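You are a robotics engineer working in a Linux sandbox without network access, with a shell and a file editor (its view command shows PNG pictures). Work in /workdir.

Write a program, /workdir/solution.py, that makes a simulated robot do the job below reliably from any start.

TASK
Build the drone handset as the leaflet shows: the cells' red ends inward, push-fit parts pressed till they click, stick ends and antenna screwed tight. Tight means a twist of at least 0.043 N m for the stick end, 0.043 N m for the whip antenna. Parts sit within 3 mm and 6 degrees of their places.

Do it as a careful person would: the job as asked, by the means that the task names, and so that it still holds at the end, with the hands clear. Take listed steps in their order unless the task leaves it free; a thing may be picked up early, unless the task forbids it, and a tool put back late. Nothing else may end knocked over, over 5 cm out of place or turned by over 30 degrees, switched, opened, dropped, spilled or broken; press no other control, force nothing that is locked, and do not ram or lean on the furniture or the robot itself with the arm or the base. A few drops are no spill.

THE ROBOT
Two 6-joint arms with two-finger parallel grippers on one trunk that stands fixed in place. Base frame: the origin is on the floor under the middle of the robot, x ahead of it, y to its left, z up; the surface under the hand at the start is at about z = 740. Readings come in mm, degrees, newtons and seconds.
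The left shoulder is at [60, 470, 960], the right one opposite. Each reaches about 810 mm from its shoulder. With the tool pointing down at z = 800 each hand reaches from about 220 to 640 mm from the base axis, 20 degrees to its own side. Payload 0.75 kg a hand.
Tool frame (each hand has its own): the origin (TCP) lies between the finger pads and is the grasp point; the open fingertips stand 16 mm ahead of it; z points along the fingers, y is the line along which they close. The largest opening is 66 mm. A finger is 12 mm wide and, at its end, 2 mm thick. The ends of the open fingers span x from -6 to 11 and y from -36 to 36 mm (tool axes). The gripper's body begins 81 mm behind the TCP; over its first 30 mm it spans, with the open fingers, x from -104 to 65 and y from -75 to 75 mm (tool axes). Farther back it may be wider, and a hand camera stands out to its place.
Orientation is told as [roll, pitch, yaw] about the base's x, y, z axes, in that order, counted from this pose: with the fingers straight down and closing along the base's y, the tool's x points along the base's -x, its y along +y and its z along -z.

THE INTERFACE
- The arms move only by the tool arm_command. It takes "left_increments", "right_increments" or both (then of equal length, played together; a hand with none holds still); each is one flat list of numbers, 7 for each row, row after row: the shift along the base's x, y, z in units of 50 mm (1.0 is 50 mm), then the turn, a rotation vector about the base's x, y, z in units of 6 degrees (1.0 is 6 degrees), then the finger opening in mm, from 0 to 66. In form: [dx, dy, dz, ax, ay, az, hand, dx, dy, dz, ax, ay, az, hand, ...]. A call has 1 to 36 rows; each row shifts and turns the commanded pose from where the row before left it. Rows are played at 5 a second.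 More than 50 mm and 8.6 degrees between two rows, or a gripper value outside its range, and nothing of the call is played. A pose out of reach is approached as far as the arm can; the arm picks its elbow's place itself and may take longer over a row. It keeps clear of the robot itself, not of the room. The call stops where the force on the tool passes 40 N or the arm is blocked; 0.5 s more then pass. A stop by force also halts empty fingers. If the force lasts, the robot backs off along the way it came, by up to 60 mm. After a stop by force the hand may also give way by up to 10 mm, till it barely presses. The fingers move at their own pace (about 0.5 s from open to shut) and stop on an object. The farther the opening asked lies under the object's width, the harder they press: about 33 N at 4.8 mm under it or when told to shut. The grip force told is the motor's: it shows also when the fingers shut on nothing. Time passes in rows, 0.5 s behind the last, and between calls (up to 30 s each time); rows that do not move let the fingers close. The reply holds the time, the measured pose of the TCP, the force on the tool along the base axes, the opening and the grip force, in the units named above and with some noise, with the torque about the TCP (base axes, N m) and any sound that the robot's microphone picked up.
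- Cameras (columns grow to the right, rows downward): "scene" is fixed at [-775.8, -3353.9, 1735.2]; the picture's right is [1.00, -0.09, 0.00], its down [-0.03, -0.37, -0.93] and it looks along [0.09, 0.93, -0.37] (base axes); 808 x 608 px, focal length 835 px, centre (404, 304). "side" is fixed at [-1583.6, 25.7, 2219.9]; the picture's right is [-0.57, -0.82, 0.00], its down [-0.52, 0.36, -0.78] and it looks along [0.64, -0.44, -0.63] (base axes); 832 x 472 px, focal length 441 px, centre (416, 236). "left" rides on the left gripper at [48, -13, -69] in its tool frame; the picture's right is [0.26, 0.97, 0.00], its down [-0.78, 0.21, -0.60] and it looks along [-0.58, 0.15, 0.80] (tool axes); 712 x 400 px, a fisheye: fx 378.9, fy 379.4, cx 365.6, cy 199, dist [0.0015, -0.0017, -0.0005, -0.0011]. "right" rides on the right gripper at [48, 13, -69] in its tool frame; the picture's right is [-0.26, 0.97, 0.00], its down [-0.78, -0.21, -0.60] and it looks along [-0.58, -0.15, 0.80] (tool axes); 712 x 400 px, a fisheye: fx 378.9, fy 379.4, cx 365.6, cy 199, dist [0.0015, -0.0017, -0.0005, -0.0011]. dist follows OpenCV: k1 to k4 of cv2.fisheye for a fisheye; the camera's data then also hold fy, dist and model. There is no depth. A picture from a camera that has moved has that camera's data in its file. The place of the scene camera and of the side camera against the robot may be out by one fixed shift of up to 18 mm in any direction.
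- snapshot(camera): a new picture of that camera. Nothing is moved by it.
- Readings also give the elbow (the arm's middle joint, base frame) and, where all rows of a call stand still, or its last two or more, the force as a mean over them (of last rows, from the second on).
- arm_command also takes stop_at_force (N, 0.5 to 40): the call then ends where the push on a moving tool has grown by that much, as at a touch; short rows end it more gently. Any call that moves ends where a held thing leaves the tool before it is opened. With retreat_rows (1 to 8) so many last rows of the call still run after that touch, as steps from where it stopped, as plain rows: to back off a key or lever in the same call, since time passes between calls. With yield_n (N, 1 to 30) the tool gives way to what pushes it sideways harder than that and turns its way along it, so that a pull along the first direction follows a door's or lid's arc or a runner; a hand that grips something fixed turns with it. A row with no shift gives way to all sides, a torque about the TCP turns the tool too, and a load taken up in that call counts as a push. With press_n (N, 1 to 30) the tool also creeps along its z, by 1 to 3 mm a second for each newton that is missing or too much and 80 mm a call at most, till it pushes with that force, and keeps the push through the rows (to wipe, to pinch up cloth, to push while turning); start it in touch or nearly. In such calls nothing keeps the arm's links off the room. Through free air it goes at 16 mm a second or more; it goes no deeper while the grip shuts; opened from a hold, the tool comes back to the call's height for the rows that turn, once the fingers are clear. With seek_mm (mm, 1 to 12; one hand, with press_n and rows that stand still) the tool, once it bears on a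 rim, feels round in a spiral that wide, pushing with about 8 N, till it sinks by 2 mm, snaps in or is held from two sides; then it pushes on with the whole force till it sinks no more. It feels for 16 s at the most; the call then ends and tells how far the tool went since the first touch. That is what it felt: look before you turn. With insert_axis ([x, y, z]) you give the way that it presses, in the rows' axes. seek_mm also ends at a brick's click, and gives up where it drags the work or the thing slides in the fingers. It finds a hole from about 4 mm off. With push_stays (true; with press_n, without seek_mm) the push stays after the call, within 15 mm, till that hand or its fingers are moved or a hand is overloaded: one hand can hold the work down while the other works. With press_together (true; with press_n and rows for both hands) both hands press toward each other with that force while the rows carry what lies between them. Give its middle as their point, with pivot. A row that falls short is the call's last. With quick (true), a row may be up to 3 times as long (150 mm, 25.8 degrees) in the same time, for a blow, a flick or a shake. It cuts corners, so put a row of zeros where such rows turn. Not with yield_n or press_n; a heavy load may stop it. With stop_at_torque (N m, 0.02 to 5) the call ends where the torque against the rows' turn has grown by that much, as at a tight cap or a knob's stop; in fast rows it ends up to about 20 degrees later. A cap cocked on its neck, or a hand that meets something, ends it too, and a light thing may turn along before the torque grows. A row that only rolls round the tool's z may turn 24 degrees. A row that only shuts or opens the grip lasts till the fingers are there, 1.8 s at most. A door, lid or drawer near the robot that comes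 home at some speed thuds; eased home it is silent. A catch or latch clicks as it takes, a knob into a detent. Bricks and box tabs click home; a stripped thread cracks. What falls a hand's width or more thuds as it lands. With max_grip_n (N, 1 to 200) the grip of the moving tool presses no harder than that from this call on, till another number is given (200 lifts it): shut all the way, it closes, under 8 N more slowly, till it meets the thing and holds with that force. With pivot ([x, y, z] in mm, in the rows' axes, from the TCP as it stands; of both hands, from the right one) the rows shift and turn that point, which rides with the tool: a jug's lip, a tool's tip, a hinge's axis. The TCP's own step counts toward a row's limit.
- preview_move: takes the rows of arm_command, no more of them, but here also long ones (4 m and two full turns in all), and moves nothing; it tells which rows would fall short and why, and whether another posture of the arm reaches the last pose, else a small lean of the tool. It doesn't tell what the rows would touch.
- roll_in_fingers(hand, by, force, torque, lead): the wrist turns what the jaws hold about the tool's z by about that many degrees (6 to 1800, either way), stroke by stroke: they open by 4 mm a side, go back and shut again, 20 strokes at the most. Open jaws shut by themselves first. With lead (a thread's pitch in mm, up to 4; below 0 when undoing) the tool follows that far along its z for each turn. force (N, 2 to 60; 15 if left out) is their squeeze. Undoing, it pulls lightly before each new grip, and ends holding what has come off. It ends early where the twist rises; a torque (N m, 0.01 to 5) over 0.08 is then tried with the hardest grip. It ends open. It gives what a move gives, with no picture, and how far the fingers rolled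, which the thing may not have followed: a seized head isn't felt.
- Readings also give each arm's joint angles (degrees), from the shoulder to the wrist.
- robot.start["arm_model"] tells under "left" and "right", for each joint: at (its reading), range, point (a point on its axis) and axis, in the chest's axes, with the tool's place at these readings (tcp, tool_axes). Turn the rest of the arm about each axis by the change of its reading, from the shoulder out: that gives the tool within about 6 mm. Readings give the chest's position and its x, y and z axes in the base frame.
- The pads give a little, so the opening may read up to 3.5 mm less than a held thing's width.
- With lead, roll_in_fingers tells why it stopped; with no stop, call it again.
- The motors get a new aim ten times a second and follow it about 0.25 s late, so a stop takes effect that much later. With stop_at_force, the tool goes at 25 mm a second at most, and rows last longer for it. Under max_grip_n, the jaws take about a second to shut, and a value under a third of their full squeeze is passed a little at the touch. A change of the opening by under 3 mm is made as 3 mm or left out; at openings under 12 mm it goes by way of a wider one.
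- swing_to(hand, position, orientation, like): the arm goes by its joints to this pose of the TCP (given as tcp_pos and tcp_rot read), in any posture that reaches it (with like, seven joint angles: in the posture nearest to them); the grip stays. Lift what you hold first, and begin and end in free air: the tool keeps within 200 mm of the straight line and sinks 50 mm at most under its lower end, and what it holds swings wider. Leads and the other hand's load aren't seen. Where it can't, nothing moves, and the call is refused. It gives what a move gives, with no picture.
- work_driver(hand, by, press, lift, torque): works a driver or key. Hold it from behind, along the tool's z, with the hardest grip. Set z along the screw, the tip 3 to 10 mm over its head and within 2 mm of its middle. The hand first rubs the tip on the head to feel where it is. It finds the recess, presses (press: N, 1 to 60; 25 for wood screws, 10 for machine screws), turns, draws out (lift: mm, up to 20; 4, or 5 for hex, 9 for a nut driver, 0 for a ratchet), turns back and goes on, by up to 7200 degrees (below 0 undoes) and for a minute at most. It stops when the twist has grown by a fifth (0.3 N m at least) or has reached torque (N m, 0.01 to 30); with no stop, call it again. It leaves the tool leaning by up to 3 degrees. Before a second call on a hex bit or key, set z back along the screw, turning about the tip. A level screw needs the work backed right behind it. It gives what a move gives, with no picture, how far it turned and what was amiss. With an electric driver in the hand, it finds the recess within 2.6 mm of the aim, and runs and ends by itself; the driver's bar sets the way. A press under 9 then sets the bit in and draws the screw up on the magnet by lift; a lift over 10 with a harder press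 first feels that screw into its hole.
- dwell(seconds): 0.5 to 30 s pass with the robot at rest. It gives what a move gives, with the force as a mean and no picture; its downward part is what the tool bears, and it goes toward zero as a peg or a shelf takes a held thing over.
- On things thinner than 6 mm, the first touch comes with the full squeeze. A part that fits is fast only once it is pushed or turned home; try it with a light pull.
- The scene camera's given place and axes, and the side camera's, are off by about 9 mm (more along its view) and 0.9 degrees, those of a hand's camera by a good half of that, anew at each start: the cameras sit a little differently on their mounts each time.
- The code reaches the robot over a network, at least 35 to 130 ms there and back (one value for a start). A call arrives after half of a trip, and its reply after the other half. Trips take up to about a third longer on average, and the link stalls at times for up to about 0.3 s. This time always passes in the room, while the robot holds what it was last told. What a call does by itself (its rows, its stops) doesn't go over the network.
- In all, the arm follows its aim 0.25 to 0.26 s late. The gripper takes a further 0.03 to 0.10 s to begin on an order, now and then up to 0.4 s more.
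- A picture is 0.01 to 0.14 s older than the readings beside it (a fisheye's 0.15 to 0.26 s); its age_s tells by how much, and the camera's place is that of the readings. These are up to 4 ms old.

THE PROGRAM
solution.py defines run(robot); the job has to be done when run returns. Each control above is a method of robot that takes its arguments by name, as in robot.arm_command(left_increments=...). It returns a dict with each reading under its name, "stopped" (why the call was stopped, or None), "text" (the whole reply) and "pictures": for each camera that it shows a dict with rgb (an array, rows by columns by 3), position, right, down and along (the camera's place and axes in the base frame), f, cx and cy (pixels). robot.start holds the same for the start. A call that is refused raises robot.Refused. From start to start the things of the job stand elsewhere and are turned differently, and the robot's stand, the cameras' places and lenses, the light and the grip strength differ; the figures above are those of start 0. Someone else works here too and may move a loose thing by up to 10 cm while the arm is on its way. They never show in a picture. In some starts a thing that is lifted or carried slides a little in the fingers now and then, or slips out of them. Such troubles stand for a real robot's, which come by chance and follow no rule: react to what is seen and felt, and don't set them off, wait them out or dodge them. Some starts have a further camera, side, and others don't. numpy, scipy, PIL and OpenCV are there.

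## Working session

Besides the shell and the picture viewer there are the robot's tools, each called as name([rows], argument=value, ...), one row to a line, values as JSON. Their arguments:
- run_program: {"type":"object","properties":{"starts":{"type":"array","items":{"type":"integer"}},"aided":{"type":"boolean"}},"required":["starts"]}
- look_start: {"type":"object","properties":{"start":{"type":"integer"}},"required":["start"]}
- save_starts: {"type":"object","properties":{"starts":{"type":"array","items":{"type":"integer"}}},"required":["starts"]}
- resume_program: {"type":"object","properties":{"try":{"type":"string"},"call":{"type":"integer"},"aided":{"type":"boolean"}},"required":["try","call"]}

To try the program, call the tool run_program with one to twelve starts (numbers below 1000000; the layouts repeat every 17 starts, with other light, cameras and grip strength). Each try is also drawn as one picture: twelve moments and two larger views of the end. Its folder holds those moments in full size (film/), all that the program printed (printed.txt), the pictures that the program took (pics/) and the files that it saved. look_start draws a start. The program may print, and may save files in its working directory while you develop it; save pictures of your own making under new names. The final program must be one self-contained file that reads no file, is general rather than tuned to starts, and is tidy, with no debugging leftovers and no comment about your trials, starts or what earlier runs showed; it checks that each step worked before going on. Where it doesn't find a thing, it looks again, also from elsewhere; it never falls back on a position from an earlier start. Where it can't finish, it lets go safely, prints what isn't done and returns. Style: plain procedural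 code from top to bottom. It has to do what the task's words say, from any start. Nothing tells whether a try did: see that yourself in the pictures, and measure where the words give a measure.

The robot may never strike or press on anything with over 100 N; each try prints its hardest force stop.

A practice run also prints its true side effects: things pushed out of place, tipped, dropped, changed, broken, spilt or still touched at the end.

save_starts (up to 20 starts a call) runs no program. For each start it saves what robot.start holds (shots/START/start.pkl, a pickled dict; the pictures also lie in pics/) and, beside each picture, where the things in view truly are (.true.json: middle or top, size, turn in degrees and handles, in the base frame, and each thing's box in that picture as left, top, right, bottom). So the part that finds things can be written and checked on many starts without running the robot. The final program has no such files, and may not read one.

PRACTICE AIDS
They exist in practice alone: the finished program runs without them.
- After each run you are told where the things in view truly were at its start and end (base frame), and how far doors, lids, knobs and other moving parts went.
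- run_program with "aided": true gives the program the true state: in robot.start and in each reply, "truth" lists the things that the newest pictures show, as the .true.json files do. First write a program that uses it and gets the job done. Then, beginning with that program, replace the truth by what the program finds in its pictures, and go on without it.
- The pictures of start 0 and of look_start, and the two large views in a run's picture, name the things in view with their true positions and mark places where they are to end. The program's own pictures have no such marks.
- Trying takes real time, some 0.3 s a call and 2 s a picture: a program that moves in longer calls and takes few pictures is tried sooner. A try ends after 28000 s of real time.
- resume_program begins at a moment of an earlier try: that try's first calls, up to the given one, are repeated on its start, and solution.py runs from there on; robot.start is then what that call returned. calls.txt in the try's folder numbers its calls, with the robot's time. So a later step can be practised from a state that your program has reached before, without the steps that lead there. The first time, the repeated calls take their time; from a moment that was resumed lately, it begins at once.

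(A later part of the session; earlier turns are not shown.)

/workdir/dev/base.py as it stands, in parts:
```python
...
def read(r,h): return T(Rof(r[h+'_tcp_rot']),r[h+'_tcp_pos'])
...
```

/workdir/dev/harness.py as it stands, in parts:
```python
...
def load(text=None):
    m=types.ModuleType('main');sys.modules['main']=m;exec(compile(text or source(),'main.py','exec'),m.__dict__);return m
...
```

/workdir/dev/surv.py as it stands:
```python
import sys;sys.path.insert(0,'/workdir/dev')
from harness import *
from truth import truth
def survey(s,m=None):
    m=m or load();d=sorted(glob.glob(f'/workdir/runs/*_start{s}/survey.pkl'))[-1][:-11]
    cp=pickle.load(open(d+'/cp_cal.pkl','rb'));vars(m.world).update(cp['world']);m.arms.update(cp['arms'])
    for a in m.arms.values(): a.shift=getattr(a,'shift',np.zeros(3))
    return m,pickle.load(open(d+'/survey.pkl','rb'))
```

```bash
cd /workdir && W=200 ./ts 027_start2 126 2000 | head -150
```

```text
[126] # shell 0.58 [-0.5 0.4 0.5 -0.6 -0.7 -0.5]
[126] CHECKPOINT shell
[126] # SEAT 0 main board real 333
[128] # close main board 0.68 0.68 [0 -0.1 0 1.3 -0.6 0.8] TRUE 467 473 740 71 0
[132] # gripped [0.1 -0.1 -0.4 -1.1 -0.6 -0.3] [0.3 0 -0.1 -0.3 -1.1 -0.6] 42.8 43.9
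[134] # hand main board 0.69 [0.2 0 0 1.6 0.2 -1 ] TRUE 468 475 771 71 0
[137] # work main board 0.57 0.58 [-0.1 -0.1 0 1.2 1.7 0.2] [0.3 0.2 0 0 0.1 -0.1] TRUE 483 319 759 -90 0
[139] # work main board 0.55 0.57 [0 0.1 0 0.1 0 -0.1] [0.3 0 0 0 0.1 -0.2] TRUE 484 316 756 -90 1
[142] # entered True
[143] # pressed 6 False [1.4 0.1 -0.5 -0.4 0.2 -0.2]
[144] # work main board 0.53 0.57 [0 0.1 0 -0.4 0.1 -0.2] [-1.2 -0.1 -0.1 0 -0.3 0.4] TRUE 485 316 746 -91 0
[144] # pressed [0.1 -0.1 -0.7 -0.1 -0.3 0.3]
[146] # SEAT 1 display real 376
[149] # close display 0.61 0.61 [-0.2 -0.1 -1.5 1 -0.8 1 ] TRUE 707 -261 740 -75 0
[153] # gripped [0.3 0.2 0 -1.1 1.8 -0.5] [0.2 0.3 0.1 -0.9 1.9 -0.7] 36.9 38.0
[155] # hand display 0.49 [-0.7 0.2 0.1 0.7 -0.2 -1.5] TRUE 704 -259 762 -75 1
[159] # placed [-0.6 0.2 0.2 -0.7 -2.9 1.1]
[164] # close display 0.85 0.85 [0 0.1 -0.5 0.5 -2.1 0.4] TRUE 450 60 740 -30 0
[167] # gripped [-0.2 0 0.2 -1.4 0 0.6] [-0.2 0 0.2 -1.3 0.3 1.1] 36.9 38
[169] # hand display 0.66 [0 -1 0.1 -0.6 0.1 0.1] TRUE 449 61 768 -30 0
[172] # work display 0.83 0.5 [0.1 -0.1 -0.1 0.1 -0.1 0.5] [0.1 -0.1 0.2 0.1 0 -0.1] TRUE 470 315 763 90 1
[174] # work display 0.83 0.5 [0 0.1 0 -0.3 0 -0.1] [0.1 -0.2 0 0 0 0.1] TRUE 469 317 760 90 1
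[177] # entered True
[178] # pressed 6 False [0.3 -0.4 0.5 0.6 0.8 0.2]
[179] # pressed 12 False [0.4 -0.4 0.5 0.7 1.2 0.1]
[180] # pressed 20 False [0.4 -0.4 0.5 0.6 1.4 -1.1]
[181] # pressed 28 False [0.5 -0.4 0.4 0.6 1.6 -1.3]
[182] # work display 0.83 0.5 [0 0 0.1 0.4 0.7 -0.5] [-0.1 0 -0.1 0 -0.1 0 ] TRUE 470 316 754 90 0
[182] # pressed [0.4 -0.4 0.2 0.3 1 -0.6]
[184] # SEAT 2 radio module real 457
[187] # close radio module 0.55 0.53 [-0.1 -0.2 -0.4 -0.3 0.6 -0.5] TRUE 476 -269 740 -142 0
[191] # gripped [0.3 0.2 -0.1 -0.6 -1.6 -0.8] [0.3 0.1 -0.1 -1.1 -1.5 0 ] 26.7 28.0
[193] # hand radio module 0.73 [0.4 1.5 0.2 -1 -0.2 0.2] TRUE 476 -270 770 -142 0
[197] # placed [0.8 0.1 -0.3 -0.4 3.5 0.4]
[202] # close radio module 0.59 0.57 [0.1 0 0.7 -1.9 0.2 -0.6] TRUE 319 27 740 157 0
[206] # gripped [-0.4 -0.2 0.1 -1 1.2 -1.1] [-0.2 0 -0.3 -0.5 0.4 -1.4] 26.7 28
[208] # hand radio module 0.66 [0.4 -2 -0.3 0.3 0.2 0.7] TRUE 319 28 770 158 0
[211] # work radio module 0.68 0.6 [-0.6 0.1 0.1 0.3 -0.5 0.3] [0.6 -0.2 0.3 -0.1 0 -0.2] TRUE 502 316 764 -90 2
[213] # work radio module 0.69 0.6 [0 0 0 -0.1 0.1 0 ] [0.1 0 0 0 0 -0.1] TRUE 502 314 760 -90 2
[215] # entered True
[216] # pressed 6 False [-0.2 -0.1 0.3 -0.1 -1.8 -0.5]
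[217] # pressed 12 False [-0.2 0 0.4 -0.2 -2.1 -0.7]
[218] # pressed 20 False [-0.2 0 0.3 0 -2.3 -3.1]
[219] # pressed 28 False [-0.5 0.1 0.2 -0.2 -3.5 -5.7]
[220] # work radio module 0.53 0.55 [-0.1 0 0 -0.1 0.6 -0.2] [-3.4 0.3 -0.1 0.2 -0.7 0.9] TRUE 506 316 754 -90 1
[220] # pressed [-4 0.4 0.1 0.1 -3.7 -4.5]
[222] # SEAT 3 fan real 535
[225] # close fan 0.74 0.74 [0.1 0 -7 -2.9 -1.1 -0.1] TRUE 327 -191 740 -90 0
[230] # gripped [-0.3 -0.1 0.5 0.8 1.1 0.4] [0 -0.3 0.5 0.7 0.1 0.4] 21.4 22.9
[232] # hand fan 0.68 [-0.6 -1.6 0.6 -0.8 -0.6 0.1] TRUE 325 -192 769 -90 1
[236] # placed [0.9 0.1 0.2 -2.1 3 -0.4]
[241] # close fan 0.77 0.76 [0 0 0.6 -1.3 -4 0 ] TRUE 316 25 740 -119 0
[248] # gripped [-0.4 0.9 -0.2 -0.4 -0.1 0.5] [-0.5 0.8 -0.1 -0.9 0.2 0.4] 21.1 22.9
[250] # hand fan 0.56 [0.2 -1.7 0.1 -0.4 0.2 -0.1] TRUE 316 26 767 -119 1
[253] # work fan 0.34 0.6 [1 -0.2 -0.3 0.1 -0.2 0.3] [-0.1 -0.3 0.1 0 0 0.1] TRUE 507 315 775 -90 2
[256] # work fan 0.39 0.61 [0 0 0 -0.1 0 0 ] [0 -0.1 0.2 0 -0.1 0 ] TRUE 504 315 771 -90 2
[260] # entered True
[261] # pressed 6 False [0.1 0.1 0.2 0.9 -0.2 0.3]
[262] # pressed 12 False [0.1 0.3 0.2 1.8 -0.4 0 ]
[263] # pressed 20 False [0.1 0.4 0.2 1.7 -0.2 -1 ]
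[264] # pressed 28 False [0.1 0.3 0.2 2.1 -0.7 -1.7]
[265] # work fan 0.41 0.55 [-1 0.2 0.2 0.1 0.8 -0.3] [-0.2 -1.1 0 0.2 0.1 0.1] TRUE 506 315 764 -90 0
[265] # pressed [-0.3 -1.8 -0.1 1.2 -0.2 -0.6]
[267] # SEAT 4 cell real 614
[269] # close cell 0.65 0.65 [0 0.6 0.1 0.7 -0.1 -1.2] TRUE 349 146 740 -35 0
[274] # gripped [-0.2 1.2 -0.6 -1 0.7 -0.4] [-0.3 0.9 -0.5 -1.6 -1.1 -0.3] 16.7 17.6
[276] # hand cell 0.59 [-0.6 1.3 0.3 -0.8 -0.2 -0.4] TRUE 349 145 770 -35 2
[279] # work cell 0.46 0.52 [0.5 -0.1 -0.1 -0.8 0.4 0.1] [0.2 -2.4 0.1 0 0 -0.1] TRUE 431 264 770 90 3
[281] # work cell 0.45 0.52 [0 0.1 0 -0.4 -0.2 0 ] [0.2 0.1 0 0 0 0 ] TRUE 433 266 771 90 1
[283] # work cell 0.47 0.52 [0 -0.1 0 0.1 -0.3 -0.1] [0.1 -0.6 0 0.2 0.1 -0.2] TRUE 429 267 767 90 1
[285] # entered True
[286] # pressed 6 False [-0.3 0 -0.1 -1 -0.3 -0.8]
[287] # pressed 12 False [-0.3 0.1 -0.3 -1.2 -0.5 -1 ]
[288] # pressed 20 False [-0.4 0.1 -0.3 -1.4 -0.8 -1.2]
[289] # pressed 28 False [-0.5 0.3 -0.2 -2.5 -1.1 -7.1]
[290] # work cell 0.11 0.48 [0.1 0.1 0.3 0.2 0.9 -0.3] [-0.6 0.8 0.2 0.2 0.3 0.6] TRUE 433 262 751 90 1
[290] # pressed [-0.4 0.5 -0.6 -0.9 -1 -6.8]
[292] # SEAT 5 cell real 661
[294] # close cell 0.54 0.54 [0 0.2 0 1 0.1 -1.3] TRUE 383 69 740 57 0
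[298] # gripped [0.5 0.2 0 0.2 -1.5 -1.2] [0.6 0.2 0 0.4 -1.8 -0.9] 16.7 17.6
[300] # hand cell 0.61 [-0.1 1.6 0.1 0.8 0.2 -0.2] TRUE 384 70 768 57 3
[303] # work cell 0.51 0.17 [-0.7 0.6 -1.3 2.4 -7.7 0.7] [0.4 -2.5 -0.2 0.2 -0.1 -0.4] TRUE 429 370 767 -90 4
[303] # TROUBLE the handset was not recognised
[307] # placed [-0.2 0.1 0.2 -1 -0.6 0.8]
[317] # close cell 0.57 0.57 [0 0 3.3 -1.2 -2.1 -2 ] TRUE 348 409 739 -15 7
[321] # gripped [0 0.3 0 1.6 -0.3 0.4] [0 0.4 0 2.1 -0.3 0.6] 16.4 17.6
[323] # hand cell 0.52 [-0.4 1.1 0 1.4 -0.1 -0.5] TRUE 348 409 769 -15 8
[326] # work cell 0.46 0.18 [-0.4 0.5 -1.4 2.4 -7.8 0.4] [0 -1.9 0.1 -0.2 0.1 0 ] TRUE 434 369 770 -90 8
[326] # TROUBLE the handset was not recognised
[330] # placed [0 0.3 -0.2 -1.1 -0.6 0.5]
[340] # close cell 0.54 0.54 [0 0 3.7 -0.6 -2.2 -1.9] TRUE 347 406 739 -15 6
[345] # gripped [0 0.2 0.1 1.1 -0.1 0.7] [0 0.3 0.1 1.5 -0.2 0.9] 16.4 17.6
[347] # hand cell 0.53 [-0.5 1.3 0.1 1 -0.1 -0.4] TRUE 347 407 771 -15 6
[350] # work cell 0.47 0.18 [-0.9 0.8 -1.4 2.5 -8.3 0.5] [0 -2.1 0.2 -0.2 0.1 -0.1] TRUE 434 369 769 -89 2
[350] # TROUBLE the handset was not recognised
[354] # placed [0.1 -0.1 -0.2 1.4 0.4 0.5]
[364] # close cell 0.52 0.52 [0 0 2.2 -0.4 -1.1 -2.2] TRUE 350 409 740 -15 0
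[370] # gripped [0.1 2.1 0.2 -1.8 0.2 -0.1] [0 1.8 0.4 -3.2 0.5 -0.5] 16.7 17.6
[372] # hand cell 0.55 [-0.5 1.2 0.2 -0.4 -0.1 -0.8] TRUE 350 409 770 -15 2
[375] # work cell 0.46 0.18 [-0.7 0.7 -1 2.5 -7.6 0.3] [0.3 0.3 0.5 -0.4 0 -1.6] TRUE 432 369 766 -90 2
[375] # TROUBLE the handset was not recognised
[379] # placed [0 0.3 0 -1.7 -1.1 2.8]
[389] # close cell 0.25 0.2 [0 0.3 -1 -1 -0.5 0 ] TRUE 347 408 740 -15 0
[389] # TROUBLE the cell is not where it was
[397] # close cell 0.52 0.52 [0 0 4.3 -0.7 -2.3 -2.1] TRUE 347 408 740 -15 0
[400] # gripped [0 -0.2 0 -0.3 -0.6 0.2] [0 -0.1 -0.4 -0.2 -0.4 0.5] 16.7 17.6
[402] # hand cell 0.56 [-0.5 1.2 -0.1 1.1 -0.1 -0.3] TRUE 347 408 771 -14 2
[405] # work cell 0.47 0.18 [-0.5 0.6 -1.2 2.4 -7.9 0.3] [-0.1 -2.1 0.2 0 0.1 -0.2] TRUE 433 369 770 -90 3
[405] # TROUBLE the handset was not recognised
[409] # placed [0.1 -0.2 -0.2 1.3 -0.3 0.1]
[417] # SKIPPED the cell could not be fitted
[417] # SEAT 6 speaker real 884
[420] # close speaker 0.77 0.77 [-0.2 0 0 1.1 -0.6 0.8] TRUE 476 -357 740 165 0
[423] # gripped [0 0.1 -0.2 0.5 -1 -0.3] [0 0 0 0.3 -1 0.1] 24.5 26.0
[425] # hand speaker 0.8 [0 -1 0 -0.1 -0.3 -0.4] TRUE 473 -360 770 164 1
[428] # placed [-0.2 0.3 0.3 1 -0.2 -0.4]
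[433] # close speaker 0.68 0.65 [0 0.1 0 0.9 2 0.3] TRUE 381 72 740 -61 0
[438] # gripped [-0.1 -0.3 0.1 -0.9 -0.2 -1 ] [-0.1 -0.4 0.1 -1.2 -0.1 -0.6] 24.5 26
[440] # hand speaker 0.63 [-0.2 -1.6 -0.1 -0.8 0 -0.3] TRUE 380 72 769 -61 0
[443] # work speaker 0.4 0.11 [0.5 -0.8 -1.4 1.2 -6.4 -1.4] [-0.6 1.3 0 -1.4 0.3 0.7] TRUE 433 313 769 -90 13
[443] # TROUBLE the handset was not recognised
[447] # placed [-0.1 -0.8 0.2 4.9 -3.2 -1.7]
[457] # close speaker 0.62 0.62 [0 -0.2 0 0.1 -0.8 0.9] TRUE 407 458 740 0 0
[461] # gripped [-0.1 0.2 -0.3 1 -0.6 1 ] [0.2 0.3 -0.2 1.6 -1.1 1.3] 24.5 26
[463] # hand speaker 0.63 [0.1 -1.7 0 1 0.1 -0.6] TRUE 405 458 770 0 0
[466] # work speaker 0.8 0.26 [0.7 -0.4 -3.6 1.5 -7.5 -0.2] [0 0.5 0 -0.1 0 0.1] TRUE 429 315 755 -90 2
[466] # TROUBLE the handset was not recognised
[470] # placed [-0.1 0.3 0 -0.9 0.9 0.5]
[480] # close speaker 0.63 0.63 [0 -0.2 0 -0.2 -0.3 0.9] TRUE 412 458 740 -1 0
[484] # gripped [0.1 0.2 0.3 -1.1 1.3 0 ] [-0.1 0.2 0.4 -1.3 2 0 ] 24.5 26
[486] # hand speaker 0.56 [-2 -8.3 0 2.4 -0.7 -1.4] TRUE 412 459 771 -1 0
[489] # work speaker 0.76 0.18 [1.1 0.7 -1.7 3.8 -7.2 -1.1] [-0.8 5.9 -0.1 -0.1 0.1 -0.3] TRUE 428 316 755 -91 9
[489] # TROUBLE the handset was not recognised
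[493] # placed [-0.2 0.2 0 -1.5 -0.8 2.3]
[503] # close speaker 0.6 0.6 [0.1 -0.2 0 -0.2 -0.5 0.8] TRUE 412 456 740 -1 0
[506] # gripped [-0.2 0.4 -0.1 1.8 0.5 0.9] [-0.1 0.1 -0.2 0.8 0.5 0.8] 24.5 26
[508] # hand speaker 0.66 [0.1 -1.8 0 -0.3 0.1 -0.8] TRUE 415 457 771 -1 1
[511] # work speaker 0.81 0.21 [0.6 -0.1 -2.4 1.3 -7.9 0.5] [0.1 0.3 0 -0.1 0 0.1] TRUE 430 317 756 -91 2
[511] # TROUBLE the handset was not recognised
[515] # placed [-0.1 -0.1 0.1 -0.5 0.2 0.4]
[525] # close speaker 0.63 0.63 [0.1 -0.2 0 -0.3 -0.3 0.9] TRUE 412 457 740 -1 0
[528] # gripped [0 0.1 -0.2 0.2 1 0.8] [-0.2 0 -0.3 -0.4 1.6 0.7] 24.5 26
[530] # hand speaker 0.62 [-0.4 -1.8 0 -0.2 0 -0.7] TRUE 415 458 771 -1 1
[533] # work speaker 0.74 0.25 [0.8 -0.5 -3.4 1.7 -7.5 -0.4] [0.2 0.1 0 0 0 0 ] TRUE 429 316 756 -91 2
[533] # TROUBLE the handset was not recognised
[537] # placed [-0.2 -0.3 0 0.8 1.4 0.4]
[545] # SKIPPED the speaker could not be fitted
[545] # SEAT 7 switch real 1141
[547] # close switch 0.14 0.11 [-0.1 0.1 -4.1 -0.1 -9.8 0 ] TRUE 309 110 740 -162 90
[547] # TROUBLE the switch is not where it was
```

View /workdir/start0/pics/000_left.png

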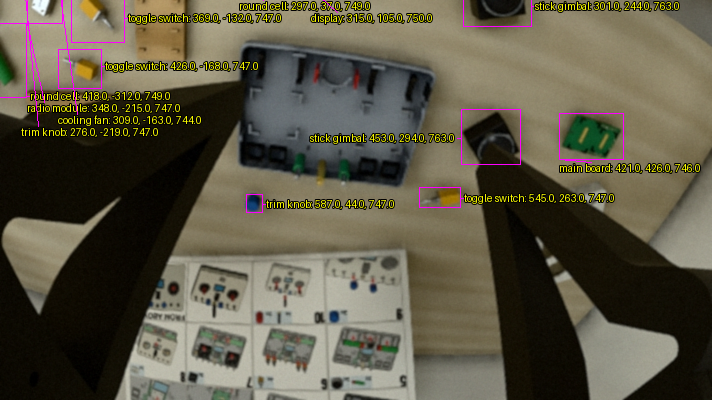

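```bash
cd /workdir && for r in 027_start7 027_start2; do grep -n "roll" runs/$r/trace.txt | cut -c1-60 | head -12; done; python3 - <<'E'
import pickle
for r in ('027_start7','027_start2'):
    L=pickle.load(open(f'/workdir/runs/{r}/log.pkl','rb'))
    for i,(n,name,kw,rep) in enumerate(L):
        if name=='roll_in_fingers':
            print(r,n,kw); print(L[i-1][3]['text']); print('---'); print(rep['text']); break
E
```

```text
1360:[1258]   roll l 0 {'by': 1440, 'force': 15, 'torque': 0
1361:[1258] # rolled [ -1.4  -2.2 -67.4  -2.3   3.3 -12.7]
1362:[1259]   roll l 0 {'by': 1440, 'force': 15, 'torque': 0
1363:[1259] # rolled [ -1.4  -2.2 -67.4  -2.4   3.3 -12.9]
1452:[1320]   roll l 0 {'by': 1440, 'force': 15, 'torque': 0
1453:[1320] # rolled [ -0.7  -0.3 -43.9  -0.    3.5   7. ]
1511:[1362]   roll l 0 {'by': 1440, 'force': 15, 'torque': 0
1512:[1362] # rolled [  1.3   0.4 -45.5  -0.2   0.5   3.8]
027_start7 1258 {'hand': 'left', 'by': 1440, 'force': 15, 'torque': 0.06, 'lead': 1}
time: 1948.6
left_tcp_pos: [420.2, 101.6, 796.5]
left_tcp_rot: [-3.0, -1.4, -46.0]
left_ft_force: [0.6, -2.1, 3.1]
left_mean force: [0.64, -1.36, 3.03]
left_moment: [0.06, 0.07, 0.09]
left_finger_gap: 11.7
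left_grip_force: 29.8
left_joint angles: [44.5, 42.8, 0.0, 75.9, 3.6, 60.1, -3.4]
left_elbow: [237.0, 297.0, 1140.0]
right_tcp_pos: [290.1, -445.7, 967.5]
right_tcp_rot: [1.4, 0.9, 0.7]
right_ft_force: [2.5, 0.9, 0.6]
right_mean force: [1.87, 0.66, -0.36]
right_moment: [0.02, -0.01, -0.03]
right_finger_gap: 24.9
right_grip_force: 0.0
right_joint angles: [4.8, -20.8, 0.0, 129.1, 1.6, 72.5, 3.5]
right_elbow: [10.0, -474.0, 1262.1]
left joints allow a turn about the tool's z of: [170.0, -180.0]
chest position: [0.1, -0.1, 960.0]
chest axes: [[1.0, 0.0, 0.0], [0.0, 1.0, 0.0], [0.0, 0.0, 1.0]]
stops so far: 1, the hardest at 40 N
---
time: 1972.5
left_tcp_pos: [419.7, 103.0, 792.8]
left_tcp_rot: [-0.2, -3.3, -113.1]
left_ft_force: [0.1, -1.1, 1.2]
left_mean force: [0.4, -0.71, 1.25]
left_moment: [0.13, 0.02, 0.04]
left_finger_gap: 0.0
left_grip_force: 5.6
left_joint angles: [44.4, 43.1, 0.0, 76.1, 3.6, 59.9, -70.6]
left_elbow: [238.0, 296.0, 1138.1]
right_tcp_pos: [289.7, -445.9, 967.6]
right_tcp_rot: [1.4, 0.9, 0.7]
right_ft_force: [0.9, -0.8, -0.4]
right_mean force: [0.94, 0.5, -0.3]
right_moment: [0.0, 0.01, -0.05]
right_finger_gap: 24.9
right_grip_force: 0.0
right_joint angles: [4.7, -20.8, 0.0, 129.1, 1.5, 72.5, 3.5]
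right_elbow: [9.0, -474.0, 1262.2]
chest position: [0.1, -0.1, 960.0]
chest axes: [[1.0, 0.0, 0.0], [0.0, 1.0, 0.0], [0.0, 0.0, 1.0]]
stops so far: 1, the hardest at 40 N
fingers rolled: 36.0
strokes: 1
stopped: the grip shut on nothing
```

```bash
cd /workdir && ls runs/027_start7 | head -30; cat runs/027_start7/printed.txt | tail -30 | cut -c1-200; cat runs/027_start7/*.txt | grep -iE "thread|screw|turn" | head
```

```text
calls.txt
cp_cal.pkl
cp_done0.pkl
cp_done1.pkl
cp_done10.pkl
cp_done11.pkl
cp_done12.pkl
cp_done13.pkl
cp_done14.pkl
cp_done15.pkl
cp_done16.pkl
cp_done17.pkl
cp_done18.pkl
cp_done2.pkl
cp_done3.pkl
cp_done4.pkl
cp_done5.pkl
cp_done6.pkl
cp_done7.pkl
cp_done8.pkl
cp_done9.pkl
cp_held0.pkl
cp_held1.pkl
cp_held10.pkl
cp_held11.pkl
cp_held2.pkl
cp_held3.pkl
cp_held4.pkl
cp_held5.pkl
cp_held6.pkl
Trying again: the fingers did not close on the switch
Trying again: the fingers did not close on the switch
Trying again: the switch is not where it was
SKIPPED the switch could not be fitted
Trying again: the switch is not where it was
Trying again: the handset was not recognised
Trying again: the switch is not where it was
Trying again: the switch is not where it was
Trying again: the switch is not where it was
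Trying again: the switch is not where it was
SKIPPED the switch could not be fitted
Trying again: the handset was not recognised
Trying again: the switch is not where it was
Trying again: the switch is not where it was
Trying again: the switch is not where it was
Trying again: the switch is not where it was
SKIPPED the switch could not be fitted
Trying again: the handset was not recognised
Trying again: the handset was not recognised
Trying again: the handset was not recognised
Trying again: the handset was not recognised
Trying again: the handset was not recognised
Trying again: the handset was not recognised
SKIPPED the gimbal could not be fitted
Trying again: the handset was not recognised
Trying again: the front shell is not where it was
Trying again: the handset was not recognised
Trying again: the handset was not recognised
SKIPPED the front shell could not be fitted
{'arm_command': 2179, 'snapshot': 572, 'roll_in_fingers': 74} calls 1364 sim 2151.0 real 3156 fitted 12
```

```bash
cd /workdir && W=260 ./tr 027_start7 1300 1364 | grep -v "# hover" | tail -75; tail -40 runs/027_start7/printed.txt | head -0; ls runs/027_start7 | tail -20
```

```text
[1313] # enter [ 0.7 -0.1 -0.3 -0. -0.4 9.2] -0.3 2.3 10
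[1314] l 2 [420.3,215.4,812.2] [-3.2,-0.2,-30.8] F [-1.6,0.5,2.6] g 12.0 30.1 t 2060.1 
[1314] # enter [ 0.8 -0. -0.4 0.4 0. 8.4] -1.1 1.0 11
[1315] l 2 [420.3,215.6,812.0] [-3.2,-0.2,-30.8] F [-1.6,-0.1,2.9] g 12.0 29.9 t 2061.0 
[1315] # enter [ 0.8 -0. -0.4 0.6 0.2 8.2] -1.3 1.3 12
[1316] # work stick end 0.57 0.39 [-0.4 0.3 -0.3 0.3 0.1 -0.2] [ 0.2 -0.1 -0. 0. 0. 0. ] TRUE 423 222 790 58 3
[1317] l 2 [419.8,215.8,810.3] [-3.1,0.0,-30.8] F [-5.0,4.3,1.2] g 12.0 29.9 t 2062.4 
[1317] # enter [ 0.8 -0.3 -0.1 0.3 1.6 6.5] -3.0 -0.4 13
[1317] # entered True
[1318] l 6 {'press_n': 6,'insert_axis': [-0.0,-0.0,-1.0]} [420.4,215.4,809.4] [-3.1,-0.1,-30.8] F [-6.23,5.79,8.57] g 12.0 30.4 t 2064.2 
[1318] # pressed 6 False [ 0.7 -0.3 -0.1 0.4 0.9 5.6]
[1319] # work stick end 0.59 0.36 [-1.6 -0.1 -0.2 0.4 -0.3 -1.1] [-0.7 -0.3 0. -0.1 -0.1 -0.1] TRUE 423 221 788 58 1
[1319] # pressed [-1.1 -1.7 0.1 -0.6 0.8 6.6]
[1320] roll l 0 {'by': 1440,'force': 15,'torque': 0.06,'lead': 1} [420.0,216.9,809.5] [-2.3,-1.7,-74.8] F [-2.34,1.95,-0.54] g 21.0 0.0 t 2077.1 the twist at the wrist rose to the torque asked for / fingers rolled: 19.0 / strokes: 2 / stopped: the twist at the
[1320] # rolled [ -0.7 -0.3 -43.9 -0. 3.5 7. ]
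[1321] l 2 [420.6,216.6,809.5] [-2.1,-2.0,-74.8] F [0.63,-0.39,-0.46] g 34.8 0.0 t 2078.3 
[1322] l 4 [418.4,217.5,839.2] [-2.8,-1.5,-75.0] F [-0.3,-0.5,-6.5] g 34.8 0.0 t 2079.7 
[1322] CHECKPOINT done17
[1322] # SEAT 18 antenna real 3040
[1323] l 11 [292.5,449.2,970.0] [-3.3,-3.0,-1.3] F [4.7,0.0,1.1] g 34.8 0.1 t 2084.0 
[1324] r 14 [493.0,-281.7,835.1] [1.1,-0.5,90.4] F [-0.39,0.16,2.87] g 66.0 0.1 t 2087.5 
[1325] # close antenna 0.47 0.47 [ 0.1 0.3 -0. 2.3 -3.8 1. ] TRUE 
[1326] r 4 [494.5,-284.0,807.6] [1.3,-0.4,91.1] F [0.72,1.35,3.18] g 24.6 0.0 t 2089.1 
[1327] r 2 [494.7,-286.7,805.2] [1.3,-0.4,91.1] F [-0.9,0.0,2.1] g 24.6 0.1 t 2090.1 
[1328] r 2 [495.1,-287.6,805.2] [2.1,-0.2,91.0] F [-8.5,-3.5,1.4] g 24.6 0.1 t 2091.0 
[1329] r 2 [498.1,-286.4,806.5] [2.1,-0.2,90.6] F [-9.4,-4.4,1.8] g 24.6 0.0 t 2092.0 
[1330] r 4 [497.0,-285.8,793.5] [1.5,-0.8,90.4] F [1.7,-0.4,2.4] g 24.6 0.0 t 2093.3 
[1331] r 3 [497.0,-285.6,793.3] [1.5,-0.8,90.4] F [0.56,0.42,4.03] g 10.5 30.4 t 2094.7 
[1331] # gripped [ 0. 0. 0.2 -0.1 0.3 0.9] [ 0. 0. 0.2 -0.3 0.3 1.1] 10.5 10.9
[1332] r 6 [496.9,-285.0,822.3] [1.8,-0.9,90.6] F [1.42,0.55,-4.8] g 10.5 30.3 t 2096.4 
[1333] # hand antenna 0.5 [ 0.2 -1.6 -0.1 1. 0.3 -0.1] TRUE 497 -286 779 -98 0
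[1334] r 12 [332.5,-8.9,793.4] [1.2,2.8,61.2] F [-6.77,-11.12,1.47] g 10.5 30.0 t 2099.7 
[1335] r 2 [335.4,-4.9,784.0] [1.0,2.1,61.0] F [-2.8,-5.9,4.0] g 10.5 29.7 t 2100.7 
[1336] r 4 {'press_n': 3,'insert_axis': [-0.0,-0.0,-1.0]} [336.4,-3.2,784.0] [1.0,1.6,61.0] F [-3.81,-6.19,6.52] g 10.5 30.2 t 2102.0 
[1336] # placed [ 0.9 -0. 0.2 -1. 4.5 4. ]
[1337] r 2 [336.6,-3.0,784.0] [1.0,1.5,61.0] F [0.22,0.36,-0.07] g 24.3 0.1 t 2104.0 
[1338] r 5 [335.6,-4.5,809.2] [1.1,2.1,61.0] F [-0.1,0.8,-4.8] g 24.3 0.0 t 2105.6 
[1339] r 15 [290.6,-447.6,968.1] [1.4,1.2,1.0] F [3.9,0.6,1.6] g 24.3 0.1 t 2109.6 
[1340] l 20 [325.0,-11.2,821.0] [-3.2,-3.2,-59.5] F [0.17,-0.68,2.13] g 66.0 0.1 t 2114.2 
[1341] # close antenna 0.49 0.47 [-0.2 0.6 -0. -0.1 0.5 1.2] TRUE 334 -2 740 -128 0
[1342] l 4 [325.4,-10.4,791.0] [-3.0,-2.9,-59.6] F [-0.66,0.13,2.81] g 24.6 0.0 t 2115.8 
[1343] l 2 [325.8,-10.3,788.9] [-3.0,-3.0,-59.5] F [1.6,-2.3,3.3] g 24.6 0.1 t 2116.7 
[1344] l 2 [326.4,-10.5,790.9] [-3.0,-2.2,-59.6] F [-7.9,11.7,1.5] g 24.6 0.0 t 2117.7 
[1345] l 4 [328.1,-13.1,781.2] [-3.0,-3.3,-59.4] F [0.6,-2.2,3.0] g 24.6 0.0 t 2119.0 
[1346] l 2 [327.4,-11.9,779.2] [-3.0,-3.1,-59.4] F [2.3,-3.7,2.0] g 24.6 0.1 t 2120.0 
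[1347] l 3 [327.4,-11.7,778.7] [-3.0,-3.1,-59.4] F [4.98,-8.01,4.07] g 10.5 29.9 t 2121.3 
[1347] # gripped [ 0.1 0.1 -0.2 -0.6 0.3 -0.2] [ 0.1 0.1 -0.2 -0.4 0.4 0.3] 10.5 10.9
[1348] l 6 [326.1,-10.2,804.5] [-3.1,-2.8,-59.5] F [-0.12,0.68,-5.35] g 10.5 29.4 t 2123.1 
[1349] # hand antenna 0.45 [ 0. 1.1 0.1 0.5 -0. -0.2] TRUE 332 -1 765 -129 0
[1349] CHECKPOINT held11
[1350] l 11 [479.6,160.1,833.6] [-4.5,-2.3,-30.8] F [2.27,-0.98,2.89] g 10.5 29.7 t 2126.2 
[1351] l 4 [477.5,160.6,825.4] [-4.5,-1.8,-30.8] F [-6.04,5.03,4.37] g 10.5 30.3 t 2127.5 
[1352] # work antenna 0.58 0.39 [ 2.6 -0.2 0.6 -0.8 -0.2 1.3] [-0.1 0.2 -0. -0.2 0.1 0. ] TRUE 
[1353] l 5 [472.1,160.2,826.7] [-3.0,-4.2,-30.3] F [11.96,-7.41,-3.12] g 10.5 30.0 t 2129.4 
[1354] # work antenna 0.59 0.4 [ 0.4 -0. -0. 0.1 0.2 0.2] [ 0.1 -0. -0. -0.1 0. 0.1] TRUE 
[1354] # enter [ 0.2 0.6 -0.1 -0.4 -0.6 9.1] 2.3 -7.3 0
[1355] # work antenna 0.59 0.4 [-0. 0. 0. 0. -0. 0.1] [-0.1 -0. -0. -0. -0. 0.1] TRUE 
[1356] l 2 [471.4,160.6,826.6] [-3.0,-4.1,-30.3] F [10.2,-8.9,-3.0] g 10.5 30.4 t 2131.3 
[1356] # enter [ 0.2 0.6 -0.1 -1.6 0.8 8.9] 2.1 -7.3 0
[1357] l 2 [471.6,160.7,825.4] [-3.0,-4.4,-30.2] F [9.8,-7.9,-2.8] g 10.5 29.5 t 2132.2 
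[1357] # enter [ 0. 0.3 -0.1 -1.3 0.8 7.7] 0.9 -7.1 0
[1358] l 2 [472.1,161.3,823.9] [-3.1,-4.7,-30.1] F [7.3,-6.1,-2.2] g 10.5 30.4 t 2133.3 
[1358] # enter [-0.2 0.2 -0. -0.7 1.1 6.1] -0.7 -6.5 0
[1359] l 2 [471.8,161.3,822.1] [-3.0,-4.9,-30.1] F [9.9,-7.1,-1.6] g 10.5 30.0 t 2134.2 
[1359] # enter [-0.3 -0.1 -0. -0.9 1.1 4.3] -2.5 -5.9 0
[1359] # entered True
[1360] l 6 {'press_n': 6,'insert_axis': [-0.0,-0.0,-1.0]} [473.2,161.1,821.1] [-3.0,-5.5,-30.1] F [6.55,-3.5,6.32] g 10.5 29.8 t 2136.0 
[1360] # pressed 6 False [-0.6 -0.6 -0.1 0.7 0.6 3.1]
[1361] # work antenna 0.58 0.4 [-0. -0. 0.1 -0.3 -0.2 -0.4] [ 1.2 2. -0. -1. 0.5 0.1] TRUE 
[1361] # pressed [ 0.7 1.4 -0.2 0.1 0.1 3.7]
[1362] roll l 0 {'by': 1440,'force': 15,'torque': 0.06,'lead': 1} [471.8,160.0,821.5] [1.2,-6.8,-75.6] F [-1.76,1.51,0.39] g 18.9 0.2 t 2148.5 the twist at the wrist rose to the torque asked for / fingers rolled: 19.0 / strokes: 2 / stopped: the twist at the w
[1362] # rolled [ 1.3 0.4 -45.5 -0.2 0.5 3.8]
[1363] l 2 [472.5,160.9,821.3] [1.4,-6.6,-75.3] F [-1.7,1.49,-0.01] g 32.7 0.1 t 2149.7 
[1364] l 4 [468.6,162.4,848.9] [0.9,-6.5,-75.4] F [-0.9,-1.1,-5.4] g 32.7 0.0 t 2151.0 
[1364] CHECKPOINT done18
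cp_held2.pkl
cp_held3.pkl
cp_held4.pkl
cp_held5.pkl
cp_held6.pkl
cp_held7.pkl
cp_held8.pkl
cp_held9.pkl
cp_shell.pkl
cp_stock.pkl
dbg
film
film.png
log.pkl
pics
printed.txt
solution.py
survey.pkl
trace.txt
views
```

```bash
cd /workdir && cat runs/02[3-8]*/trace.txt | grep -v "#" | sed -E 's/.* t [0-9.]+ //' | sed -E 's/stops so far[^/]*//; s/[0-9.]+/N/g' | sort | uniq -c | sort -rn | cut -c1-260 | head -30; for r in runs/023* runs/027*; do echo $r $(python3 - <<E
import re
g=[float(m.group(1)) for m in re.finditer(r' g [0-9.]+ ([0-9.]+) t',open('$r/trace.txt').read())]
print(max(g))
E
); done; python3 - <<'E'
import pickle
for s in range(17):
    d=pickle.load(open(f'/workdir/shots/{s}/start.pkl','rb'))
    if s==0: print(d.keys())
E
```

```text
   2894  
     96 [N] CHECKPOINT heldN
     50  head pan, tilt: [N, N]
     39 [N] CHECKPOINT doneN
     26  right hand out of reach, approached as far as the arm can: row N (row N: the arm would meet the robot's body; short by N mm and N degrees) / 
     23  right hand out of reach, approached as far as the arm can: row N (row N: the arm would meet the robot's body; short by N mm and N degrees) / the right wrist leant on something, up to N N / 
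     14  the right wrist leant on something, up to N N / 
     13  left hand out of reach, approached as far as the arm can: row N (row N: the arm would meet the robot's body; short by N mm and N degrees) / 
      8 [N] CHECKPOINT cal
      5  right hand out of reach, approached as far as the arm can: row N (row N: the arm would meet the robot's body; short by N mm and N degrees)
      5  heard: snap
      4  heard: snap / 
      3 [N] CHECKPOINT shell
      2 the twist at the wrist rose to the torque asked for / fingers rolled: N / strokes: N / stopped: the twist at the wrist rose to the torque asked for
      2 stopped in row N (left hand): the force on the tool passed its limit at N N (the readings are from after the stop); the commanded pose is now the measured one / stopped in row N (left hand): the force on the tool passed its limit at N N (the readings a
      2 [N] CHECKPOINT stock
      1 the jaws are shut, and hold nothing / fingers rolled: N / strokes: N / stopped: the jaws are shut, and hold nothing
      1 the grip shut on nothing / fingers rolled: N / strokes: N / stopped: the grip shut on nothing
      1 stopped in row N (right hand): the held thing left the tool; the commanded pose is now the measured one / stopped in row N (right hand): the held thing left the tool; the commanded pose is now the measured one
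      1 stopped in row N (left hand): the arm was blocked (forearm on something outside); the commanded pose is now the measured one the left forearm leant on something, up to N N / hardest press of base, trunk or arm so far: N N / / stopped in row N (left han
      1 mainNTrouble: the display could not be fitted
      1 [N] tilt -N N finger N box N cam N
      1 [N] tilt -N N finger N box -N cam -N
      1 [N] tilt -N N finger -N box N cam -N
      1 [N] Traceback (most recent call last):
      1   File "mainNpy", line N, in fill
      1   File "/workdir/dev/harnessNpy", line N, in drive
      1     else: mNfill(mNSEATS[k])
      1           ~~~~~~^^^^^^^^^^^^
      1 
runs/023_start1 0.2
runs/023_start16 0.2
runs/023_start2 0.2
runs/023_start5 0.3
runs/023_start7 0.2
runs/023_start8 0.2
runs/027_start2 33.8
runs/027_start7 31.0
dict_keys(['stopped', 'text', 'time', 'left_tcp_pos', 'left_tcp_rot', 'left_ft_force', 'left_moment', 'left_finger_gap', 'left_grip_force', 'left_joint angles', 'left_elbow', 'right_tcp_pos', 'right_tcp_rot', 'right_ft_force', 'right_moment', 'right_finger_gap', 'right_grip_force', 'right_joint angles', 'right_elbow', 'chest position', 'chest axes', 'pictures', 'arm_model'])
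```

```bash
cd /workdir && cat dev/cp.py dev/inhand.py dev/plans.py dev/det.py | cut -c1-220; grep -n "heard" runs/027*/trace.txt | sed -E 's/ l [0-9]+ (\{[^}]*\})?.* t / \1 /' | cut -c1-150
```

```text
import sys;sys.path.insert(0,'/workdir/dev')
from harness import *
m=load();globals().update({k:v for k,v in vars(m).items() if not k.startswith('__')})
def cp(name):
    run,name=name.split('/');d=pickle.load(open(f'/workdir/runs/{run}/cp_{name}.pkl','rb'));vars(world).update(d['world']);arms.update(d['arms'])
    vars(world).setdefault('failures',[])
def get(run,n):
    d=pickle.load(open(f'runs/{run}/views/{n:04d}.pkl','rb'));arms.update(d['arms']);world.table=d['table'];world.shell=d['shell'];return unpack(m,d['view']),d
import sys;sys.path.insert(0,'/workdir/dev')
from harness import *
m=load();globals().update({k:v for k,v in vars(m).items() if not k.startswith('__')})
def setup(run):
    d=pickle.load(open(f'runs/{run}/cp_cal.pkl','rb'));vars(world).update(d['world'])
def get(run,n):
    setup(run);d=pickle.load(open(f'runs/{run}/views/{n:04d}.pkl','rb'));arms.update(d['arms']);world.table=d['table'];world.shell=d['shell'];return unpack(m,d['view']),d
def hands(kind,runs=('027_start7','027_start2')):
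    return [(r,int(l[1:l.index(']')])) for r in runs for l in open(f'runs/{r}/trace.txt') if f'# hand {kind}' in l]
def zoom(v,model,pose,label,s=5,w=64,**scene):
    c=project(apply(pose,model.points)).mean(0).astype(int);x0,y0=np.clip(c-w,0,[712-2*w,400-2*w])
    im=cv2.resize((255*np.clip(v.image[y0:y0+2*w,x0:x0+2*w,::-1]*1.5,0,1)**.6).astype(np.uint8),None,fx=s,fy=s,interpolation=cv2.INTER_CUBIC)
    e=outline(v,model,pose,**scene)
    for p in (project(apply(pose,e.points))-[x0,y0]+.5)*s-.5: cv2.circle(im,tuple((p*16).astype(int)),16,(255,0,255),-1,cv2.LINE_AA,4)
    im=im[::-1,::-1].copy();cv2.putText(im,label,(5,20),0,.55,(0,255,255),2);return im
def sheet(ims,cols,name='/tmp/m.jpg'):
    ims=list(ims)
    while len(ims)%cols: ims.append(ims[0]*0)
    cv2.imwrite(name,np.vstack([np.hstack(ims[k:k+cols]) for k in range(0,len(ims),cols)]),[1,90])
if __name__=='__main__':
    ims=[]
    for kind,k in (('speaker',1),('knob',0),('stick end',4),('display',1),('radio module',1),('fan',0),('switch',2),('antenna',1)):
        r,n=hands(kind)[k];v,d=get(r,n);a=arms[v.hand];p=a.holding
        prior=spread(.5,(2.5,.6,.5),p.in_hand)
        f=search(v,MODELS[kind],[inv(a.mount)@p.in_hand],3,prior,1.5,3,(5,4,2.5))
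        e=untwist(a.mount@f.in_camera@inv(p.in_hand));print(kind,n,round(f.score,2),e.round(1))
        ims.append(zoom(v,MODELS[kind],f.in_camera,f'{kind} {f.score:.2f}',3.2,64))
    sheet(ims,4)
import sys;sys.path.insert(0,'/workdir/dev')
from surv import *
def setup(s):
    m,S=survey(s);V=[unpack(m,d) for d in S[:27]];m.world.parts=pickle.load(open(f'/tmp/parts{s}.pkl','rb'));m.world.reserved=[]
    for p in m.world.parts: p.seat=None;p.places=[]
    for a in m.arms.values(): a.holding=None
    m.map_clutter(V);return m
def desc(m,p,plan):
    g=p.pose@plan.grip;return f"{plan.hand[0]} c{plan.cost:.0f} tilt{m.angle(g[:3,2],-m.Z):.0f} camup{g[2,0]:.1f} lean{g[2,1]:.1f} w{plan.width:.0f} play{plan.play}"
if __name__=='__main__':
  for s in map(int,sys.argv[1:]):
    m=setup(s);m.world.shell=m.frame((440,250,m.world.table),-90*m.Z);print('START',s)
    m.world.parts=[p for p in m.world.parts if np.abs(p.pose[:2,3]-(440,250)).max()>(170 if 'shell' in p.kind else 110)]
    for p in list(m.world.parts):
        seat=[x for x in m.SEATS if x.kind==p.kind][0];out=f'{p.kind} {p.pose[:2,3].round()}: ';t=time.time();keep=p.pose,p.flat
        for k in range(4):
            f=m.plan_fitting(p,seat)
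            if f: out+=f'FIT c{f.cost:.0f} play{f.play} rel{f.release}';break
            c=m.plan_carrying(p)
            if not c: out+='STUCK';break
            out+=desc(m,p,c)+f' -> {c.place[:2,3].round()}{"U" if c.place[2,2]>.9 else "L"} | ';p.pose=c.place;p.flat=True;p.places.append(m.middle_of(p))
        print(out,f'{time.time()-t:.1f}s');p.pose,p.flat=keep
import sys;sys.path.insert(0,'/workdir/dev')
from surv import *
NAMES={'cooling fan':'fan','round cell':'cell','round speaker':'speaker','stick gimbal':'gimbal','toggle switch':'switch','trim knob':'knob','handset front shell':'front shell','whip antenna':'antenna'}
for s in map(int,sys.argv[1:]):
    m,S=survey(s);V=[unpack(m,d) for d in S[:27]];m.world.parts=[];t=time.time()
    C=m.find_parts(V);T=truth(s);print('START',s,'t',round(time.time()-t),len(C),'missing',[k for k in m.KINDS if m.missing(k)])
    for p in sorted(C,key=lambda p:(p.kind,-p.merit)):
        pts=m.MODELS[p.kind].points;c=m.apply(p.pose,(pts.min(0)+pts.max(0))/2);acc=any(p is q for q in m.world.parts)
        ts=[t for t in T if NAMES.get(t['name'],t['name'])==p.kind and np.linalg.norm(t['centre']-c)<12]
        if (acc and (p.merit<.6 or not p.flat or (ts and np.linalg.norm(c-ts[0]['centre'])>3))) or (not acc and p.merit>.3 and not ts): print('+' if acc else '-',p.kind,round(p.merit,2),c.round(),'tilt',round(m.angle(p.p
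    pickle.dump(m.world.parts,open(f'/tmp/parts{s}.pkl','wb'))
runs/027_start2/trace.txt:171:[180]   arm_ {'press_n': 20, 'insert_axis': [-0.0, -0.0, -1.0]} 301.6  heard: snap
runs/027_start2/trace.txt:226:[218]   arm_ {'press_n': 20, 'insert_axis': [-0.0, -0.0, -1.0]} 363.5  heard: snap
runs/027_start2/trace.txt:291:[263]   arm_ {'press_n': 20, 'insert_axis': [-0.0, -0.0, -1.0]} 431.1  heard: snap
runs/027_start2/trace.txt:1617:[1501]   arm_ {'press_n': 12, 'insert_axis': [-0.0, -0.0, -1.0]} 2253.8  heard: snap
runs/027_start7/trace.txt:191:[206]   arm_ {'press_n': 20, 'insert_axis': [-0.0, -0.0, -1.0]} 337.3  heard: snap
runs/027_start7/trace.txt:266:[254]   arm_ {'press_n': 20, 'insert_axis': [-0.0, -0.0, -1.0]} 403.7  heard: snap / stops so far: 1, the hardest at 40 
runs/027_start7/trace.txt:310:[280]   arm_ {'press_n': 20, 'insert_axis': [-0.0, -0.0, -1.0]} 437.9  heard: snap / stops so far: 1, the hardest at 40 
runs/027_start7/trace.txt:1235:[1172]   arm_ {'press_n': 12, 'insert_axis': [-0.0, -0.0, -1.0]} 1817.7  heard: snap / stops so far: 1, the hardest at 
runs/027_start7/trace.txt:1300:[1217]   arm_ {'press_n': 6, 'insert_axis': [-0.0, -0.0, -1.0]} 1885.7  heard: snap / stops so far: 1, the hardest at 4
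```

```bash
cd /workdir && grep -n "forearm" runs/02[3-8]*/trace.txt | cut -c1-420; grep -h "leant" runs/02[3-8]*/trace.txt | cut -c1-110 | awk 'NR%4==0'; grep -h "out of reach" runs/02[3-8]*/trace.txt | grep -v leant | cut -c1-110 | head -20
```

```text
runs/024_start7/trace.txt:19:[121]   arm_ l 36  [620.3, 536.9, 896.0] [-23.7, -75.4, -5.6] F [7.7, 3.4, -3.7] g 30.0 0.1 t 233.7 stopped in row 14 (left hand): the arm was blocked (forearm on something outside); the commanded pose is now the measured one the left forearm leant on something, up to 41 N / hardest press of base, trunk or arm so far: 37 N / stops so far: 1 / stopped in row 14 (left hand): the arm was blo
[501]   arm_ r 23  [289.2, -29.4, 788.2] [-2.6, -56.0, 11.2] F [-2.1, -7.7, 6.7] g 65.7 0.1 t 765.3  right han
[521]   arm_ r 23  [288.9, -30.5, 787.7] [-2.4, -55.8, 10.9] F [-0.6, -8.1, 6.9] g 65.7 0.1 t 824.7  right han
[543]   arm_ r 5  [291.3, -30.0, 787.1] [-2.5, -55.6, 11.5] F [0.2, -2.5, 4.7] g 27.6 0.1 t 889.8  right hand 
[547]   arm_ r 2  [291.3, -29.8, 787.3] [-2.5, -55.7, 11.6] F [0.1, -2.6, 4.1] g 27.6 0.0 t 892.8  right hand 
[551]   arm_ r 3  [291.3, -30.1, 787.0] [-2.4, -55.6, 11.3] F [-0.55, -4.85, 4.48] g 0.0 23.8 t 896.5  the rig
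[572]   arm_ r 5  [291.4, -29.6, 787.7] [-1.9, -55.8, 11.3] F [-0.4, -4.2, 5.1] g 27.9 0.0 t 958.9  right hand
[576]   arm_ r 2  [291.4, -29.5, 787.7] [-1.8, -55.8, 11.2] F [0.7, -3.4, 3.8] g 27.9 0.0 t 962.0  right hand 
[580]   arm_ r 3  [291.4, -29.5, 787.5] [-1.6, -55.7, 10.9] F [-0.22, -4.25, 4.13] g 0.0 23.7 t 965.9  the rig
[599]   arm_ r 3  [289.4, -29.0, 788.9] [-2.4, -56.3, 11.4] F [-0.67, -5.36, 5.47] g 0.0 24.0 t 1003.4  the ri
[99]   arm_ r 20  [315.8, 66.0, 822.7] [-17.3, 36.9, -176.7] F [-1.8, -9.9, 7.5] g 13.3 32.6 t 162.4  right ha
[100]   arm_ r 8  [315.8, 66.1, 822.6] [-17.3, 36.9, -176.7] F [-3.0, -9.4, 7.2] g 13.3 32.2 t 163.2  right ha
[564]   arm_ r 32  [340.4, 23.6, 797.0] [-24.5, 32.4, 151.6] F [-2.8, -9.9, 3.7] g 12.7 32.8 t 882.8  right ha
[565]   arm_ r 8  [340.4, 23.8, 797.0] [-24.5, 32.4, 151.6] F [-3.3, -9.7, 2.9] g 12.7 33.1 t 883.6  right han
[571]   arm_ r 3  [340.4, 24.7, 758.6] [-24.7, 32.6, 152.0] F [1.6, 6.3, -2.3] g 25.7 0.0 t 891.4  right hand 
[464]   arm_ l 21  [264.5, -12.0, 816.5] [-0.2, -44.6, 10.5] F [-1.1, 11.6, 2.6] g 66.0 0.1 t 695.4  left hand
[466]   arm_ l 7  [264.8, -13.3, 816.5] [-0.6, -44.6, 10.5] F [-1.2, 2.4, 2.1] g 27.9 0.0 t 696.9  left hand o
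[467]   arm_ l 4  [264.8, -13.3, 816.4] [-0.6, -44.6, 10.5] F [-0.6, 2.6, 2.5] g 27.9 0.1 t 697.7  left hand o
[468]   arm_ l 3  [264.9, -13.2, 816.4] [-0.6, -44.6, 10.5] F [-1.2, 2.4, 1.1] g 27.9 0.1 t 698.5  left hand o
[469]   arm_ l 3  [264.9, -13.2, 816.3] [-0.6, -44.6, 10.5] F [-0.5, 3.1, 2.5] g 27.9 0.0 t 699.4  left hand o
[470]   arm_ l 3  [264.9, -13.3, 816.3] [-0.6, -44.6, 10.5] F [-1.2, 8.6, 2.7] g 27.9 0.1 t 700.1  left hand o
[471]   arm_ l 12  [265.0, -13.3, 816.3] [-0.6, -44.6, 10.5] F [-1.2, 7.6, 2.1] g 27.9 0.0 t 700.9  left hand 
[472]   arm_ l 4  [265.0, -13.4, 816.3] [-0.6, -44.6, 10.6] F [-1.5, 7.5, 3.3] g 27.9 0.1 t 701.7  left hand o
[473]   arm_ l 4  [265.0, -13.5, 816.2] [-0.6, -44.6, 10.6] F [-0.9, 2.4, 2.1] g 27.9 0.1 t 702.4  left hand o
[482]   arm_ r 23  [290.7, -31.5, 786.6] [-2.5, -55.4, 11.4] F [-0.8, -8.4, 6.9] g 65.7 0.0 t 727.5  right han
[484]   arm_ r 5  [291.0, -30.7, 787.1] [-2.3, -55.5, 11.4] F [-1.3, -6.5, 6.4] g 27.6 0.1 t 729.1  right hand
[485]   arm_ r 2  [291.0, -30.5, 787.1] [-2.3, -55.5, 11.4] F [-0.7, -7.3, 6.5] g 27.6 0.0 t 729.9  right hand
[486]   arm_ r 2  [291.0, -30.4, 787.1] [-2.3, -55.5, 11.4] F [-1.6, -6.3, 5.8] g 27.6 0.0 t 730.7  right hand
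[487]   arm_ r 2  [291.0, -30.3, 787.1] [-2.3, -55.5, 11.4] F [-0.3, -6.0, 5.5] g 27.6 0.0 t 731.4  right hand
[488]   arm_ r 2  [291.0, -30.3, 787.1] [-2.3, -55.6, 11.3] F [-0.9, -6.5, 4.1] g 27.6 0.0 t 732.2  right hand
```

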